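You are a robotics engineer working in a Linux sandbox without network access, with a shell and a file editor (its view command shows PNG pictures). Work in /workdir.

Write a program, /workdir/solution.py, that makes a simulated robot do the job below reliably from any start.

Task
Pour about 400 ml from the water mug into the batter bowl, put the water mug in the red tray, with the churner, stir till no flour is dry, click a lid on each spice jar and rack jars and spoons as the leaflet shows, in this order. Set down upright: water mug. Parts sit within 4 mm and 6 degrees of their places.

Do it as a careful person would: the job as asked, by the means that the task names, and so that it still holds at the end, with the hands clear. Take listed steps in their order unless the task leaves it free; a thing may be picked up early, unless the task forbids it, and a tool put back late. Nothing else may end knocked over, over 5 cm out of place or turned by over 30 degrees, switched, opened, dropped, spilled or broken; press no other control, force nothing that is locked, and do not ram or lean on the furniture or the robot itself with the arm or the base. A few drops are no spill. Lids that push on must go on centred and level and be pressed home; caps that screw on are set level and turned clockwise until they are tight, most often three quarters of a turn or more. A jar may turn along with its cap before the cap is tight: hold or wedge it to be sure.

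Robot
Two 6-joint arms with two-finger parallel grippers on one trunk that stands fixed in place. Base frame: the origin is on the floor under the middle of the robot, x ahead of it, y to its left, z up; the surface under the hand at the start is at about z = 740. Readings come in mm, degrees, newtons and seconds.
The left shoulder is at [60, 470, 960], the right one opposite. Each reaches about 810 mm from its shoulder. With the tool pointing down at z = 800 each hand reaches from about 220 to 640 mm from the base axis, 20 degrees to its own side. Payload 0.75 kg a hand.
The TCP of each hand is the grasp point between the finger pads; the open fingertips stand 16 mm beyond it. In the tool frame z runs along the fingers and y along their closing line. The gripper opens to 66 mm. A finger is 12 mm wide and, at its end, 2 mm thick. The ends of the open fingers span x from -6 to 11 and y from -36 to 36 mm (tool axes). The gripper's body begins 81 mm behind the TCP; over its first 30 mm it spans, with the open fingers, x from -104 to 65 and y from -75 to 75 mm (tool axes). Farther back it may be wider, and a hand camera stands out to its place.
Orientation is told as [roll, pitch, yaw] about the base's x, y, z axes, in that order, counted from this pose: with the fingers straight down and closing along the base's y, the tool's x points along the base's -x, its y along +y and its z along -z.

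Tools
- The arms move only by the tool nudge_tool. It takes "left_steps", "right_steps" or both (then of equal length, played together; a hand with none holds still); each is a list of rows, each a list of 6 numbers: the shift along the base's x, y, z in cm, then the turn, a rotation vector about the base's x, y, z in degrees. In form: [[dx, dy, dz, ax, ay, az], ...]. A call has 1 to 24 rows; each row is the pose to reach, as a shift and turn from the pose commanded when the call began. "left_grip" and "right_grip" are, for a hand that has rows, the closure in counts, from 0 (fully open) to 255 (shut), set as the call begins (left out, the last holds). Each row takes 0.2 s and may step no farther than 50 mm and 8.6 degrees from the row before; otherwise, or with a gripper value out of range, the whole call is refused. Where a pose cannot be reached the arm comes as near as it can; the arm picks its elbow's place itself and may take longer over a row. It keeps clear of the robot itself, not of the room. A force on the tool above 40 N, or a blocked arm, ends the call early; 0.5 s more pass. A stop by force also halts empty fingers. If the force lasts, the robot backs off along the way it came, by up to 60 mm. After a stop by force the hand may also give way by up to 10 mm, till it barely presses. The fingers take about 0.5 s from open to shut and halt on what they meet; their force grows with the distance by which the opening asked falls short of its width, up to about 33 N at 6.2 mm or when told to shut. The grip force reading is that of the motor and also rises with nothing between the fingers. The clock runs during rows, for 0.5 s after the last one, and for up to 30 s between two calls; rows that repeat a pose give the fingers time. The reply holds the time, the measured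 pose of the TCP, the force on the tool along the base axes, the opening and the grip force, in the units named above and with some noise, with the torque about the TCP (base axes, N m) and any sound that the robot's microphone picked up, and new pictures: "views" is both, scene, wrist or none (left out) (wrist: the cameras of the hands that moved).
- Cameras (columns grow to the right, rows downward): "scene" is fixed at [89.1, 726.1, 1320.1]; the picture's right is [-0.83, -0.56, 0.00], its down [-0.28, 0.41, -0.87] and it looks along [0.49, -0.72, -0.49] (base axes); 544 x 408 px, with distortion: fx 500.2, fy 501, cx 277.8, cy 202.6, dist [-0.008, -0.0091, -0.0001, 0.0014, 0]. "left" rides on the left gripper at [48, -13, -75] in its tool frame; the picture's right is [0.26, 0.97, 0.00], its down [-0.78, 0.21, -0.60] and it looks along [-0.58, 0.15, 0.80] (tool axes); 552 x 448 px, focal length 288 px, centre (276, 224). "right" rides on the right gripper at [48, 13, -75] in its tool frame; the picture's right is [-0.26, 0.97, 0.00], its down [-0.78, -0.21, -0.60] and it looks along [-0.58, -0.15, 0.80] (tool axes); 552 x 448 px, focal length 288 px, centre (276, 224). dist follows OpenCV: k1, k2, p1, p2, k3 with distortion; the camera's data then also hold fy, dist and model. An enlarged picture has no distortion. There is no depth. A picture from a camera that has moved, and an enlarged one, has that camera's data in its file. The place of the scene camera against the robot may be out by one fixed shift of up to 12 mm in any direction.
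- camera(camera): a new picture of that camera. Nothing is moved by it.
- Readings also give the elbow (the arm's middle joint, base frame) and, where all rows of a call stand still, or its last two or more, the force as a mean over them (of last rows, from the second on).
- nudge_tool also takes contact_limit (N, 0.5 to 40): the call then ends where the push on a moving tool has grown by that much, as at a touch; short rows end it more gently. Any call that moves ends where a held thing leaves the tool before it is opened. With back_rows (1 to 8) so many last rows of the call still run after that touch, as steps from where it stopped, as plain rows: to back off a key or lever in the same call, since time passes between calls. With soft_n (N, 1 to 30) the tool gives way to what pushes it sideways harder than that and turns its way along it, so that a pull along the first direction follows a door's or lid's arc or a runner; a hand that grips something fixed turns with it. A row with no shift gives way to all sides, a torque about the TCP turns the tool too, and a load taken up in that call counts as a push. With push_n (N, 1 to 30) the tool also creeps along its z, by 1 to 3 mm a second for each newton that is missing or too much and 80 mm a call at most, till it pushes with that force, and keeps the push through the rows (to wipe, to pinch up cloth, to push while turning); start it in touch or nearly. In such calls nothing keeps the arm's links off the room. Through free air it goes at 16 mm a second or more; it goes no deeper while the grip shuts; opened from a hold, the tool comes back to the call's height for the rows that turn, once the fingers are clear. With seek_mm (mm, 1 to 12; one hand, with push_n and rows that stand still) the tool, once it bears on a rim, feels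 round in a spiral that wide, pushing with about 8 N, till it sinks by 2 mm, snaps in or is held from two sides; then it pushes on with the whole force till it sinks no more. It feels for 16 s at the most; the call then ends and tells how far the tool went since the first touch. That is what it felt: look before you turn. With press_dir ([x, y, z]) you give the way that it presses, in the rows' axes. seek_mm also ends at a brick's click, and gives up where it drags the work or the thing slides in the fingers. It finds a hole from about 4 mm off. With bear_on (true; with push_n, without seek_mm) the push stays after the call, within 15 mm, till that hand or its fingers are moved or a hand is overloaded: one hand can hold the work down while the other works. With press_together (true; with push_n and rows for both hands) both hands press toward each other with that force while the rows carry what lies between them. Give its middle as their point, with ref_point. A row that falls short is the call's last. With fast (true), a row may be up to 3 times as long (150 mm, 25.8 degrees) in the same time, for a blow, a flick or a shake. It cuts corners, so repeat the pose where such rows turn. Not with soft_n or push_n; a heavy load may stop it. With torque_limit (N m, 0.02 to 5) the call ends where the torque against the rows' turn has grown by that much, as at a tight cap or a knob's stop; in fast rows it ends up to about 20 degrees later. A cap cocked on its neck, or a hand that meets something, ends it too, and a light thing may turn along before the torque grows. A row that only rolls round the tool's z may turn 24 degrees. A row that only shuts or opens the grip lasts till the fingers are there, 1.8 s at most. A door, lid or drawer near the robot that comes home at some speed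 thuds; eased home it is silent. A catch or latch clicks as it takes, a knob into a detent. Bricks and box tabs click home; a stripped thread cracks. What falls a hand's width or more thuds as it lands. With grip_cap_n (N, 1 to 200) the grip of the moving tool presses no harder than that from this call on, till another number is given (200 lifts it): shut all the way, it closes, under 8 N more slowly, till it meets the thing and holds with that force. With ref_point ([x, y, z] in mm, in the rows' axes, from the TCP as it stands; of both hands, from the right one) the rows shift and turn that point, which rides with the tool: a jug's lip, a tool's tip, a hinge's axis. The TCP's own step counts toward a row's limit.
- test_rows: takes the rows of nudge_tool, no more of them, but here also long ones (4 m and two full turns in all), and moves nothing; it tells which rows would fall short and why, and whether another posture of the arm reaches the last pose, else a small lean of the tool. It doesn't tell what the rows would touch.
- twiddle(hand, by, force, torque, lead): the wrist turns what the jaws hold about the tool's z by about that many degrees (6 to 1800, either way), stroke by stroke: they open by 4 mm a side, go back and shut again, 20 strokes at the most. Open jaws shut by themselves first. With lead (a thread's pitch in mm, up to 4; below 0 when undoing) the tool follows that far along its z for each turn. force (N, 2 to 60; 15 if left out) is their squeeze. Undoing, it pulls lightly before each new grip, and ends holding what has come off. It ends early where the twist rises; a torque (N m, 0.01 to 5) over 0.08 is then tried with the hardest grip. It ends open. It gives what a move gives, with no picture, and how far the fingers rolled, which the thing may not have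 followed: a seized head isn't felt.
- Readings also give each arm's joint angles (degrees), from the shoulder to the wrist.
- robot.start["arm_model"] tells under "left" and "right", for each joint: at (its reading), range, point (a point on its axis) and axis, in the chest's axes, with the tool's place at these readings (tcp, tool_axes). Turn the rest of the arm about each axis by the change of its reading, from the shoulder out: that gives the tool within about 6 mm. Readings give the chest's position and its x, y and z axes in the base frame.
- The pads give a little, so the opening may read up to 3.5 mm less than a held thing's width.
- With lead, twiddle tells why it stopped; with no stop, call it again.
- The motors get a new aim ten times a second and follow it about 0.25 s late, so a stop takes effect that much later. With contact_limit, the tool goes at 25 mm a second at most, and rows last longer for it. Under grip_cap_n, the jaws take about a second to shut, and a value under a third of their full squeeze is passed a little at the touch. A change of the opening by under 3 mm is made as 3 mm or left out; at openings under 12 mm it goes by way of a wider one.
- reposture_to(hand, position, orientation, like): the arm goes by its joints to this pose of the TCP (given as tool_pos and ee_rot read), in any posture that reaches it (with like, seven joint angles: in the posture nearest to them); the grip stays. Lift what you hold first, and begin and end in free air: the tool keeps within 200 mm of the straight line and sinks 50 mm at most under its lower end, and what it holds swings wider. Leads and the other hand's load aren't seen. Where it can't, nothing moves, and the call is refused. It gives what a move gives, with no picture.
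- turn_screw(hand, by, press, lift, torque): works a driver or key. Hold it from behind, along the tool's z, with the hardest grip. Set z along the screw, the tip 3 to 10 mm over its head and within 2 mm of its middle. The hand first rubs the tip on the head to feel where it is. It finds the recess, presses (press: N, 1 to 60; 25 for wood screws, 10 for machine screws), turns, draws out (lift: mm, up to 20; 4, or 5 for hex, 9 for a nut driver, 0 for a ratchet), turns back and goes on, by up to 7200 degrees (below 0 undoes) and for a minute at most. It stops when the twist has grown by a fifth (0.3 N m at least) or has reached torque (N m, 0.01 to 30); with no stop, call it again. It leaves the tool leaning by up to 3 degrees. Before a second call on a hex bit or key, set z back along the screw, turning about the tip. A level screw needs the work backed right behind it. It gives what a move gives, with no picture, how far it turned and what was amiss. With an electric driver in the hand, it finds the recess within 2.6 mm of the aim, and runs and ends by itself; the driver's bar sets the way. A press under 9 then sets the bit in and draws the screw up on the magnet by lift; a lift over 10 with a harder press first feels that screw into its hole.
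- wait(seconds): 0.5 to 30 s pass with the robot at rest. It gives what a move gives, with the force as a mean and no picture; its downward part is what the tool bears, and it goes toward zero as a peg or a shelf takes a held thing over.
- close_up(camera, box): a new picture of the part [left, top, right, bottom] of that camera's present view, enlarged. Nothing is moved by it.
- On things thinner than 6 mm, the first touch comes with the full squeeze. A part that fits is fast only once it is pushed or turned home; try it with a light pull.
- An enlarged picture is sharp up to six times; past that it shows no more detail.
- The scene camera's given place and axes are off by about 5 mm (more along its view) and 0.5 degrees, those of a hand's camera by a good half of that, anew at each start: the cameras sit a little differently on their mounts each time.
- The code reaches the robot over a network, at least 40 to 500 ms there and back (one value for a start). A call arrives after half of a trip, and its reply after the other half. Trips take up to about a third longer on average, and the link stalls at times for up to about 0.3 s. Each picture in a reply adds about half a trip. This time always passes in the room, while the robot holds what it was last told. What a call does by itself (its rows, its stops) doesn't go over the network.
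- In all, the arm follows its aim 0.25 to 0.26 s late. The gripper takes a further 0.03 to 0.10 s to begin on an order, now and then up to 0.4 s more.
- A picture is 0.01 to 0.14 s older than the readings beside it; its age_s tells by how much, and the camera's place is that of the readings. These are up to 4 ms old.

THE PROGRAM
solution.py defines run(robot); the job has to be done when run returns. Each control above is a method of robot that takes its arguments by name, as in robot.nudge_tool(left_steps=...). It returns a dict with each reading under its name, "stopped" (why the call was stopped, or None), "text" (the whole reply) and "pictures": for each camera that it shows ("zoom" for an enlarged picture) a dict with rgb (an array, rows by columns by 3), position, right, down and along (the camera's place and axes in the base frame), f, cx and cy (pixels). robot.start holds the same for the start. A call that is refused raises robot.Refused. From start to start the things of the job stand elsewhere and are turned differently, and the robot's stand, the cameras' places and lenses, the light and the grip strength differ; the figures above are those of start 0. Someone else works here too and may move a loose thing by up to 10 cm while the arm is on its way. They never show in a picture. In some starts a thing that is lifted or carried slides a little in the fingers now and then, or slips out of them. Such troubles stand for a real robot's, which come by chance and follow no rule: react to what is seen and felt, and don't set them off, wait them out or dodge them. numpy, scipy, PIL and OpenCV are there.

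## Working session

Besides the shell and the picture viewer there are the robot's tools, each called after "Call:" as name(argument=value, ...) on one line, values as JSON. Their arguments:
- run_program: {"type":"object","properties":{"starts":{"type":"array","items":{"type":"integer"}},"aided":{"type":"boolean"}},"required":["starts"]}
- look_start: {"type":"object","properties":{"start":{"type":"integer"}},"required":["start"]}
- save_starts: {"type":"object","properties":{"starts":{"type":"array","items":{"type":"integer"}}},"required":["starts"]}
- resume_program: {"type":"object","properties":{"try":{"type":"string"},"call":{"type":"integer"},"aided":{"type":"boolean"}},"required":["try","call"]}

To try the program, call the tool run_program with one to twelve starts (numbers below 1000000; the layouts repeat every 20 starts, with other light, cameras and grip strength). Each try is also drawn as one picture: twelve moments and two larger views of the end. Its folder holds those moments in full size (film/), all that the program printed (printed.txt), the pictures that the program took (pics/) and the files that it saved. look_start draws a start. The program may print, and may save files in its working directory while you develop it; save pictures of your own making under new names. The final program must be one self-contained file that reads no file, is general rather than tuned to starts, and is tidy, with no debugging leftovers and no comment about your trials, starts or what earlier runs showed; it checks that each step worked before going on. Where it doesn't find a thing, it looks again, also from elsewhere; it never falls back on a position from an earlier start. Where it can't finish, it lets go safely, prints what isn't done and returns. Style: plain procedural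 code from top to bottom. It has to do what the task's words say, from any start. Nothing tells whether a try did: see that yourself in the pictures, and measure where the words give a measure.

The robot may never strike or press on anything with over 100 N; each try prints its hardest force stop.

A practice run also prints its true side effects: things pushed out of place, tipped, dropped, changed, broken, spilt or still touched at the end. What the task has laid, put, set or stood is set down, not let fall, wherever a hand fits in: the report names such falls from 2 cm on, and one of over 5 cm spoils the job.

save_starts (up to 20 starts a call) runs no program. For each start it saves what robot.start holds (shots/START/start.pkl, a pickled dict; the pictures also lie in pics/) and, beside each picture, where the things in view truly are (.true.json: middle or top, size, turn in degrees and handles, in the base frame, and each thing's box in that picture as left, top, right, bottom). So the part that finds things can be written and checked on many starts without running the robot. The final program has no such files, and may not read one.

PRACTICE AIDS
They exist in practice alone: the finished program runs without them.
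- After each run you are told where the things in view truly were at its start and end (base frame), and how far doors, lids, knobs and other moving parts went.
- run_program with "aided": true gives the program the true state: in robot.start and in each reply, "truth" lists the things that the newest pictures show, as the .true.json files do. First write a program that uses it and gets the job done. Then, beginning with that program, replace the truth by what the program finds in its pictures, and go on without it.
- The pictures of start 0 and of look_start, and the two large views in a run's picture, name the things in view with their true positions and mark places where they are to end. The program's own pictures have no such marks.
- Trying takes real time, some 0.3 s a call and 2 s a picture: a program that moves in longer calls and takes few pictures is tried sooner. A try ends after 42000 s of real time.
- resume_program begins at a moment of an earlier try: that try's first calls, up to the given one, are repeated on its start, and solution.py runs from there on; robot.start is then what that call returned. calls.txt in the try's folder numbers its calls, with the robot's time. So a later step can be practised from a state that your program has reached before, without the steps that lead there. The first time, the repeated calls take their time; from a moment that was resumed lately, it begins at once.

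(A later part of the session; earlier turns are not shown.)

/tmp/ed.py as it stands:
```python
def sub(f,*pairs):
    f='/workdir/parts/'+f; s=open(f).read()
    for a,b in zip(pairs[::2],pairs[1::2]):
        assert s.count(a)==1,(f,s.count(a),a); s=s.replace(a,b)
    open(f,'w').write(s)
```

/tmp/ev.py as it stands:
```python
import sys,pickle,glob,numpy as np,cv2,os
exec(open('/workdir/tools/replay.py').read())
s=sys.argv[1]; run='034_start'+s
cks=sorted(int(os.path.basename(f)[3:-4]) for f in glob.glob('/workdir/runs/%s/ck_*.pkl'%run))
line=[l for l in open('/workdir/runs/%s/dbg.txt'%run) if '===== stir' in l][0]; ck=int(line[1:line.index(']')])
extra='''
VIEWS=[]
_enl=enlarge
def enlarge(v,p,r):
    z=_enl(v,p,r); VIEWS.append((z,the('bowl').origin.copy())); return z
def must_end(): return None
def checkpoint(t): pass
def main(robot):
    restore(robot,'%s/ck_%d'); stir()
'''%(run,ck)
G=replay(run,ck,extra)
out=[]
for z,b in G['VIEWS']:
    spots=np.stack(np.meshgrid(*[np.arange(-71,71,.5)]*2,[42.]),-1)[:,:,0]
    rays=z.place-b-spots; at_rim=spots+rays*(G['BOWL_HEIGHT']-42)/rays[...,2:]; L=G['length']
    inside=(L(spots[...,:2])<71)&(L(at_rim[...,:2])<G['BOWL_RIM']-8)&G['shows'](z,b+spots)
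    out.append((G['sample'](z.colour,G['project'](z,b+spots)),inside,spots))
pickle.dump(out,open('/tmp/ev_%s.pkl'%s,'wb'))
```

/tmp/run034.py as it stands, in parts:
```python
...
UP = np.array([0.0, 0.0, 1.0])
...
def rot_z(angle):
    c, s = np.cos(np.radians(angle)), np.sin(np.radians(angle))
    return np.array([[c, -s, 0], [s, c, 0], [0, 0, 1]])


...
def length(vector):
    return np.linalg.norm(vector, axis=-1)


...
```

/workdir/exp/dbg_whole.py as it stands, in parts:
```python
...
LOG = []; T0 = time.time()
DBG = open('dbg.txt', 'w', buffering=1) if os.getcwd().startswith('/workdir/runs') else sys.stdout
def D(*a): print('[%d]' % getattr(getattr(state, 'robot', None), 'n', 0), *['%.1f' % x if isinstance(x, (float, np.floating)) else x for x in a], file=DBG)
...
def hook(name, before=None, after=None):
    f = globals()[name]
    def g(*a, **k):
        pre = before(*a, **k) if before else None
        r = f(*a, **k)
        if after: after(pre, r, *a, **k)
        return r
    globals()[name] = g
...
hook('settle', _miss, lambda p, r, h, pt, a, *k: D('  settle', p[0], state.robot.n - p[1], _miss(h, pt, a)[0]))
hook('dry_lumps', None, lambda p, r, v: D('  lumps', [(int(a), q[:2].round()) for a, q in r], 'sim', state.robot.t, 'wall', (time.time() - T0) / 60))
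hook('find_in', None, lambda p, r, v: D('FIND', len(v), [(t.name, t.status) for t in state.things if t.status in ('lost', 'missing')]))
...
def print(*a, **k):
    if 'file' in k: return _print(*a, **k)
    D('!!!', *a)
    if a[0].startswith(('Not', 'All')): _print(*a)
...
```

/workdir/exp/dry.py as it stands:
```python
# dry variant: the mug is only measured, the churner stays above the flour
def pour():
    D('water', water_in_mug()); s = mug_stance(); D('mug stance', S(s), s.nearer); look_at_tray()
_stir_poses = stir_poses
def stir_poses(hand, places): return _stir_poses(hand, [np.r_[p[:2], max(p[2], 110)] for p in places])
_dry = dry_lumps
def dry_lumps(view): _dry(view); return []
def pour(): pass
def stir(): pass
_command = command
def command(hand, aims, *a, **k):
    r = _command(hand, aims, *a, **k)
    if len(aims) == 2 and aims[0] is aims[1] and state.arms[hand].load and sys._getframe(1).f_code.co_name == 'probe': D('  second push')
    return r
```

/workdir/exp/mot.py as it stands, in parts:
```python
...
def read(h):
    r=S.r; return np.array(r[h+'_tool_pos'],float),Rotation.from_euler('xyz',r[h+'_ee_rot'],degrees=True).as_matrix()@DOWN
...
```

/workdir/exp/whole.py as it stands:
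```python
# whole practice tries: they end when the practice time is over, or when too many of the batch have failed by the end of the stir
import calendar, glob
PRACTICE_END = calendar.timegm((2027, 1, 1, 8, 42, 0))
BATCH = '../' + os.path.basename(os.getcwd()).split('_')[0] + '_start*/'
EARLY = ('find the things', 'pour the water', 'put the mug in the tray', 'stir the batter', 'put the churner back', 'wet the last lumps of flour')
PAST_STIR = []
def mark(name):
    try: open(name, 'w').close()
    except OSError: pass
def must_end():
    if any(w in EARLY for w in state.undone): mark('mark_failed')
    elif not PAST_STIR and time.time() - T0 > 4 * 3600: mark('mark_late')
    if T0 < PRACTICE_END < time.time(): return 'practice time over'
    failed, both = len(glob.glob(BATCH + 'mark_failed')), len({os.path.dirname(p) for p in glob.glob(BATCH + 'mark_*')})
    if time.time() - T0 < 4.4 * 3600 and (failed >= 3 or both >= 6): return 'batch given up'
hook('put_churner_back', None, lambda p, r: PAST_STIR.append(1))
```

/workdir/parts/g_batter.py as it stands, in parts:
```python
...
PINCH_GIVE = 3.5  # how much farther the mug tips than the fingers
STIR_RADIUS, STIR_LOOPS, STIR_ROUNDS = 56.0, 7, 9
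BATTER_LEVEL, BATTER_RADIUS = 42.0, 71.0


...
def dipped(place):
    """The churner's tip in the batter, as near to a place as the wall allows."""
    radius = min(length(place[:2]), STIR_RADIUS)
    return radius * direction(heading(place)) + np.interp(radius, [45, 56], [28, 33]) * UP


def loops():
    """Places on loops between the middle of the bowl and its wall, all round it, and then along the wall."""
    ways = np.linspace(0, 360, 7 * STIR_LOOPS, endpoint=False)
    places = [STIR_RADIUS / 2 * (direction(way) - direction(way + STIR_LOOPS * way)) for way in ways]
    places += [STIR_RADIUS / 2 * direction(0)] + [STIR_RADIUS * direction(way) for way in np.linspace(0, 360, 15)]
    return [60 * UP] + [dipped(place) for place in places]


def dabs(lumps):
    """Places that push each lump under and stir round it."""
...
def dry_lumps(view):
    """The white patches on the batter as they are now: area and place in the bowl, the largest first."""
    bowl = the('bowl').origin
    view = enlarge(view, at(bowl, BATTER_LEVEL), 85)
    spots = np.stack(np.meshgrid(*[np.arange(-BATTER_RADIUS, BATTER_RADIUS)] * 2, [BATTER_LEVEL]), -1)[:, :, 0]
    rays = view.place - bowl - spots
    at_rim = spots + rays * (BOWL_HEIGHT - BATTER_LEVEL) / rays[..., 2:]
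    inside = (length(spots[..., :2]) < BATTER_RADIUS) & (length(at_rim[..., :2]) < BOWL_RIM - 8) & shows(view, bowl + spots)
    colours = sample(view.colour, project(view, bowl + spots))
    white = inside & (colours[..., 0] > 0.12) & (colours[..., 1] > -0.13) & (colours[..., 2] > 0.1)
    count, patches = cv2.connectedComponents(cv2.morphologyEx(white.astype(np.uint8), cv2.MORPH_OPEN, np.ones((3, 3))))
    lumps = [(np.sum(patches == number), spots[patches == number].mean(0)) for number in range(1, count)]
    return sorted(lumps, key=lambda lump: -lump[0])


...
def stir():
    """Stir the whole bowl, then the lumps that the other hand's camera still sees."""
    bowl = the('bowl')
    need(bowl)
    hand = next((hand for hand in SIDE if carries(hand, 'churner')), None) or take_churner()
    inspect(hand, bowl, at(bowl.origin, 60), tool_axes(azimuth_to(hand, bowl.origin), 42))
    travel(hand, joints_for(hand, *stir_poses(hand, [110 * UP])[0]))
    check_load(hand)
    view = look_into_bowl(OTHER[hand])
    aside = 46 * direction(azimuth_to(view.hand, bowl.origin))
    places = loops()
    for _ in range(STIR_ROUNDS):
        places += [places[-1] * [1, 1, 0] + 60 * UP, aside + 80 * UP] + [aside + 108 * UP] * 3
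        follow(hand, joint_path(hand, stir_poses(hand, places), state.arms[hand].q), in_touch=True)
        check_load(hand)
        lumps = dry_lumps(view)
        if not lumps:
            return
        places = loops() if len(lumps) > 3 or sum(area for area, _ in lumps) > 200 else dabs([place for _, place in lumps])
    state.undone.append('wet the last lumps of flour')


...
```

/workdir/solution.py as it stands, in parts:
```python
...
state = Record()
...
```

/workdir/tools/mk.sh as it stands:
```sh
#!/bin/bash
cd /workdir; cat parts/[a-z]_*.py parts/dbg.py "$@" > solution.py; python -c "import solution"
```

```bash
cd /workdir; python - <<'E'
exec(open('/workdir/tools/ed.py').read())
sub('g_batter.py',
"STIR_RADIUS, STIR_LOOPS, STIR_ROUNDS = 56.0, 7, 9\nBATTER_LEVEL, BATTER_RADIUS = 42.0, 71.0\n",
"STIR_RADIUS, STIR_LOOPS = 56.0, 7\nSTIR_ROUNDS, SMOOTHING_ROUNDS = 9, 6  # at the most: while lumps are left, and while the batter is only mottled\nBATTER_LEVEL, BATTER_RADIUS = 42.0, 71.0\nEVEN_BATTER = 0.005  # how little its colour varies\n",
'''def loops():
    """Places on loops between the middle of the bowl and its wall, all round it, and then along the wall."""''',
'''def loops(turned):
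    """Places on loops between the middle of the bowl and its wall, all round it, and then along the wall."""''',
"    return [60 * UP] + [dipped(place) for place in places]\n",
"    return [60 * UP] + [dipped(rot_z(turned) @ place) for place in places]\n",
'''def dry_lumps(view):
    """The white patches on the batter as they are now: area and place in the bowl, the largest first."""''',
'''def check_batter(view):
    """The places in the bowl where white patches lie on the batter now, and whether its colour is even."""''',
"np.arange(-BATTER_RADIUS, BATTER_RADIUS)] * 2", "np.arange(-BATTER_RADIUS, BATTER_RADIUS, 0.5)] * 2",
'''cv2.MORPH_OPEN, np.ones((3, 3))))
    lumps = [(np.sum(patches == number), spots[patches == number].mean(0)) for number in range(1, count)]
    return sorted(lumps, key=lambda lump: -lump[0])
''',
'''cv2.MORPH_OPEN, np.ones((4, 4))))
    mottle = cv2.GaussianBlur(colours, (0, 0), 3) - cv2.GaussianBlur(colours, (0, 0), 12)
    even = np.median(abs(mottle[inside & (length(spots[..., :2]) < 45), 1])) < EVEN_BATTER
    return [spots[patches == number].mean(0) for number in range(1, count)], even
''',
'''    """Stir the whole bowl, then the lumps that the other hand's camera still sees."""''',
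'''    """Stir round after round, till the other hand's camera sees an even batter with no lumps."""''',
'''    places = loops()
    for _ in range(STIR_ROUNDS):
        places += [places''',
'''    lumps = []
    for number in range(1, STIR_ROUNDS + 1):
        places = dabs(lumps if len(lumps) <= 3 else []) + loops(20 * number)
        places += [places''',
'''        lumps = dry_lumps(view)
        if not lumps:
            return
        places = loops() if len(lumps) > 3 or sum(area for area, _ in lumps) > 200 else dabs([place for _, place in lumps])
''',
'''        lumps, even = check_batter(view)
        if not lumps and (even or number >= SMOOTHING_ROUNDS):
            return
''')
for f in ('parts/dbg.py','exp/dbg_whole.py'):
    s=open('/workdir/'+f).read()
    s=s.replace("hook('dry_lumps', None, lambda p, r, v: D('  lumps', [(int(a), q[:2].round()) for a, q in r], 'sim'","hook('check_batter', None, lambda p, r, v: D('  lumps', [q[:2].round() for q in r[0]][:5], 'even', r[1], 'sim'")
    open('/workdir/'+f,'w').write(s)
s=open('/workdir/exp/dry.py').read()
s=s.replace("_dry = dry_lumps\ndef dry_lumps(view): _dry(view); return []","_dry = check_batter\ndef check_batter(view): _dry(view); return [], True"); open('/workdir/exp/dry.py','w').write(s)
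E
grep -n "dry_lumps" -r parts tools/mock.py exp/dry.py exp/dbg_whole.py; sed -n '/^def loops/,/^def look_into/p;/^def check_batter/,/^def take_churner/p;/^def stir()/,/^def put_churner/p' parts/g_batter.py; grep -n "def follow" -A32 parts/b_arm.py; grep -n "^def sample" -A10 parts/c_view.py
```

```text
tools/mock.py:31:def dry_lumps(v): return []
def loops(turned):
    """Places on loops between the middle of the bowl and its wall, all round it, and then along the wall."""
    ways = np.linspace(0, 360, 7 * STIR_LOOPS, endpoint=False)
    places = [STIR_RADIUS / 2 * (direction(way) - direction(way + STIR_LOOPS * way)) for way in ways]
    places += [STIR_RADIUS / 2 * direction(0)] + [STIR_RADIUS * direction(way) for way in np.linspace(0, 360, 15)]
    return [60 * UP] + [dipped(rot_z(turned) @ place) for place in places]


def dabs(lumps):
    """Places that push each lump under and stir round it."""
    places = []
    for lump in lumps:
        above = dipped(lump) + 28 * UP
        places += [above, above, dipped(lump)] + [dipped(lump + 11 * direction(angle)) for angle in range(0, 480, 60)] + [above]
    return places


def look_into_bowl(hand):
def check_batter(view):
    """The places in the bowl where white patches lie on the batter now, and whether its colour is even."""
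    bowl = the('bowl').origin
    view = enlarge(view, at(bowl, BATTER_LEVEL), 85)
    spots = np.stack(np.meshgrid(*[np.arange(-BATTER_RADIUS, BATTER_RADIUS, 0.5)] * 2, [BATTER_LEVEL]), -1)[:, :, 0]
    rays = view.place - bowl - spots
    at_rim = spots + rays * (BOWL_HEIGHT - BATTER_LEVEL) / rays[..., 2:]
    inside = (length(spots[..., :2]) < BATTER_RADIUS) & (length(at_rim[..., :2]) < BOWL_RIM - 8) & shows(view, bowl + spots)
    colours = sample(view.colour, project(view, bowl + spots))
    white = inside & (colours[..., 0] > 0.12) & (colours[..., 1] > -0.13) & (colours[..., 2] > 0.1)
    count, patches = cv2.connectedComponents(cv2.morphologyEx(white.astype(np.uint8), cv2.MORPH_OPEN, np.ones((4, 4))))
    mottle = cv2.GaussianBlur(colours, (0, 0), 3) - cv2.GaussianBlur(colours, (0, 0), 12)
    even = np.median(abs(mottle[inside & (length(spots[..., :2]) < 45), 1])) < EVEN_BATTER
    return [spots[patches == number].mean(0) for number in range(1, count)], even


def take_churner():
def stir():
    """Stir round after round, till the other hand's camera sees an even batter with no lumps."""
    bowl = the('bowl')
    need(bowl)
    hand = next((hand for hand in SIDE if carries(hand, 'churner')), None) or take_churner()
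    inspect(hand, bowl, at(bowl.origin, 60), tool_axes(azimuth_to(hand, bowl.origin), 42))
    travel(hand, joints_for(hand, *stir_poses(hand, [110 * UP])[0]))
    check_load(hand)
    view = look_into_bowl(OTHER[hand])
    aside = 46 * direction(azimuth_to(view.hand, bowl.origin))
    lumps = []
    for number in range(1, STIR_ROUNDS + 1):
        places = dabs(lumps if len(lumps) <= 3 else []) + loops(20 * number)
        places += [places[-1] * [1, 1, 0] + 60 * UP, aside + 80 * UP] + [aside + 108 * UP] * 3
        follow(hand, joint_path(hand, stir_poses(hand, places), state.arms[hand].q), in_touch=True)
        check_load(hand)
        lumps, even = check_batter(view)
        if not lumps and (even or number >= SMOOTHING_ROUNDS):
            return
    state.undone.append('wet the last lumps of flour')


def put_churner_back():
175:def follow(hand, path, in_touch=False, since=None, fast=False, picture=False):
176-    """Run through joint readings, one a row, leading each joint by the lag it shows in its direction of travel.
177-
178-    That direction is judged from the present readings, or from `since` where a move is made in steps.
179-    """
180-    arm = state.arms[hand]
181-    finish(hand)
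182-    for first in range(0, len(path), 23):
183-        start = anchor = arm.q if since is None else since
184-        aim, sense, aims = arm.aim_q, np.zeros(6), []
185-        for q in path[first:first + 23]:
186-            moves = abs(q - anchor) > JOINT_STILL
187-            sense = np.where(moves, np.sign(q - anchor), sense)
188-            anchor = np.where(moves, q, anchor)
189-            lead = np.where(sense > 0, arm.lag[1], arm.lag[0]) - sag(hand, q)
190-            aim = np.where(sense != 0, q + lead, aim)
191-            aims.append(aim)
192-        reply = command(hand, aims + [aim], fast, picture and first + 23 >= len(path))
193-        if reply['stopped']:
194-            raise Trouble('the %s arm was stopped: %s' % (hand, reply['stopped']))
195-        if not in_touch and not arm.borne:
196-            miss = np.clip(q - arm.q, -0.8, 0.8) * (sense != 0)
197-            weight = np.where(abs(q - start) > 1, 0.5, 0.7)
198-            arm.lag += weight * miss * np.array([np.where(sense < 0, 1, 0.4), np.where(sense > 0, 1, 0.4)])
199-            play = np.clip((arm.lag[1] - arm.lag[0]) / 2, 0.6 * JOINT_PLAY, 1.6 * JOINT_PLAY)
200-            arm.lag = arm.lag.mean(0) + [-play, play]
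201-    return reply
202-
203-
204-def carries(hand, kind):
205-    load = state.arms[hand].load
206-    return bool(load) and load.kind == kind
207-
37:def sample(image, pixels):
38-    grid = np.clip(pixels - 0.5, -10, 5000).astype(np.float32).reshape(len(pixels), -1, 2)
39-    values = cv2.remap(image, grid, None, cv2.INTER_LINEAR, borderMode=cv2.BORDER_CONSTANT)
40-    return values.reshape(pixels.shape[:-1] + image.shape[2:])
41-
42-
43-def hide(view, points, margin):
44-    """Leave the outline of these points out of a view's usable part."""
45-    hull = cv2.convexHull(np.clip(project(view, points), -5000, 5000).astype(np.int32))
46-    cv2.fillConvexPoly(view.free, hull, 0)
47-    cv2.polylines(view.free, [hull], True, 0, 2 * margin)
```

```bash
cd /workdir; sed -i 's/^def dry_lumps(v): return \[\]/def check_batter(v):\n    state.mockn=getattr(state,"mockn",0)+1; return ([np.array([60.,9,42])],False) if state.mockn<3 else ([],state.mockn>3)/' tools/mock.py; python tools/mock.py 10 2>&1 | tail -4 | cut -c1-250 &
cat >> /tmp/ev.py <<'E'
src=open('/workdir/parts/g_batter.py').read(); a=src.index('def check_batter'); exec('EVEN_BATTER=0.005\n'+src[a:src.index('def take_churner')],G)
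G['enlarge']=lambda v,*a:v
print(s,[(len(l),bool(e)) for l,e in (G['check_batter'](z) for z,b in G['VIEWS'])])
E
echo 221 227 230 232 237 238 | xargs -n1 -P2 python /tmp/ev.py; wait
sed -i 's/(2027, 1, 1, 8, 42, 0)/(2027, 1, 1, 8, 48, 0)/' exp/whole.py
sed -i 's/^    elif not PAST_STIR and time.time() - T0 > 4 \* 3600.*$//' exp/whole.py
cat parts/[a-z]_*.py exp/dbg_whole.py exp/whole.py > solution.py; python -c "
import solution, time
solution.state.undone=[]
print(solution.must_end(), (solution.PRACTICE_END-time.time())/60)"; tail -9 exp/whole.py
```

```text
227 [(1, False), (7, False), (1, False)]
221 [(1, True), (4, False), (4, False), (0, True)]
232 [(2, False), (7, False), (4, False), (0, False)]
230 [(1, False), (5, False), (2, False), (1, False), (0, False)]
237 [(1, False), (3, False), (4, False), (0, True)]
238 [(1, False), (30, False), (2, False), (0, False)]
10 muggl muggl lid6r || chur:l0sw-30c0.1r468 X X X X !!All done. n15  [236. 123. 660.   2.]
None 326.62773367166517
    try: open(name, 'w').close()
    except OSError: pass
def must_end():
    if any(w in EARLY for w in state.undone): mark('mark_failed')

    if T0 < PRACTICE_END < time.time(): return 'practice time over'
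    failed, both = len(glob.glob(BATCH + 'mark_failed')), len({os.path.dirname(p) for p in glob.glob(BATCH + 'mark_*')})
    if time.time() - T0 < 4.4 * 3600 and (failed >= 3 or both >= 6): return 'batch given up'
hook('put_churner_back', None, lambda p, r: PAST_STIR.append(1))
```

```bash
cd /workdir; grep -c reposture runs/034_*/calls.txt | tr '\n' ' '; grep -n "reposture" -B12 -A6 parts/b_arm.py | sed -n 1,90p; sed -n 30,60p tools/mock.py | cut -c1-260
```

```text
runs/034_start221/calls.txt:4 runs/034_start223/calls.txt:12 runs/034_start224/calls.txt:11 runs/034_start226/calls.txt:15 runs/034_start227/calls.txt:6 runs/034_start229/calls.txt:9 runs/034_start230/calls.txt:7 runs/034_start232/calls.txt:11 runs/034_start233/calls.txt:7 runs/034_start235/calls.txt:8 runs/034_start237/calls.txt:10 runs/034_start238/calls.txt:8 152-        arm.adrift = arm.adrift or 'out of reach' in reply['text']
153-    return reply
154-
155-
156-def go_by_joints(hand, q):
157-    """Command joint readings outright, if the robot agrees. Rows count from the last commanded pose, which is then known."""
158-    arm = state.arms[hand]
159-    for either in SIDE:
160-        finish(either)
161-    point, axes = nominal_pose(hand, q - sag(hand, q))
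162-    angles = Rotation.from_matrix(axes @ POINTING_DOWN).as_euler('xyz', degrees=True)
163-    try:
164:        reply = take_readings(state.robot.reposture_to(hand=hand, position=point.tolist(), orientation=angles.tolist(),
165-                                                       like=np.insert(q, 2, 0).tolist()))
166-    except state.robot.Refused:
167-        return
168-    if reply['stopped']:
169-        raise Trouble('the %s arm was stopped: %s' % (hand, reply['stopped']))
170-    if arm.adrift:
def enlarge(v,*a): return v
def check_batter(v):
    state.mockn=getattr(state,"mockn",0)+1; return ([np.array([60.,9,42])],False) if state.mockn<3 else ([],state.mockn>3)
def water_line(v,m): return (10 if state.pours else 103),1
def survey(): pass
_grip=grip
def grip(t,s): state.robot.want=t; o.append('%s:%s'%(t.name[:3]+t.name[-1],S(s).replace(' ','').replace('tilt',''))); _grip(t,s); state.robot.want=None
def bear_down(h,p,a,f): state.robot.snap=True; step_to(h,p,a); state.robot.t+=.8
_push=push
def push(t,line):
    if t.kind=='rack':
        hole=min(HOLES.values(),key=lambda h:apart(h,line[0])); way=unit((line[-1]-line[0])*[1,1,0]); pull=(apart(line[-1],line[0])-HOOK_PLAY)*way@t.axes.T; g=drawn(t,hole,pull); new=g.origin,g.axes
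    elif len(line)!=12:
        way=unit((line[-1]-line[0])*[1,1,0])@t.axes.T; A=rot_z(heading(way)+180-15); new=to_world(t,(-32,0,0))+90*way+A@[32,0,0],A
    else:
        e=heading(line[1]-SPOON_HEEL)-heading(line[0]-SPOON_HEEL); angle=round(e*11-24*np.sign(e)); foot=to_world(t,SPOON_HEEL); new=foot+rot_z(angle)@(t.origin-foot),rot_z(angle)@t.axes
    state.moved=(t,new); o.append('PUSH'+t.name[0]+t.name[-1]); _push(t,line)
def find_lost():
    if state.moved: t,(t.origin,t.axes)=state.moved; t.status='known'; state.moved=None; finish('left'); finish('right')
def start_arms(r): state.lidded=None
def list_things(): pass
_print=print
def print(*a): o.append('!!'+a[0])
_attempt=attempt
def attempt(w,*a):
    R=state.robot; t,c,n,r=R.t,time.process_time(),R.calls,R.rows
    if V: _print('==',w)
    key=w.split()[0]+('spoon' if w.startswith('rack spoon') else 'churner' if 'churner' in w else '')
    slow=key in('close','rack','rackspoon','putchurner','take')
    if key=='stir': o.append('\n  ||')
    if PROF and slow: P.enable()
```

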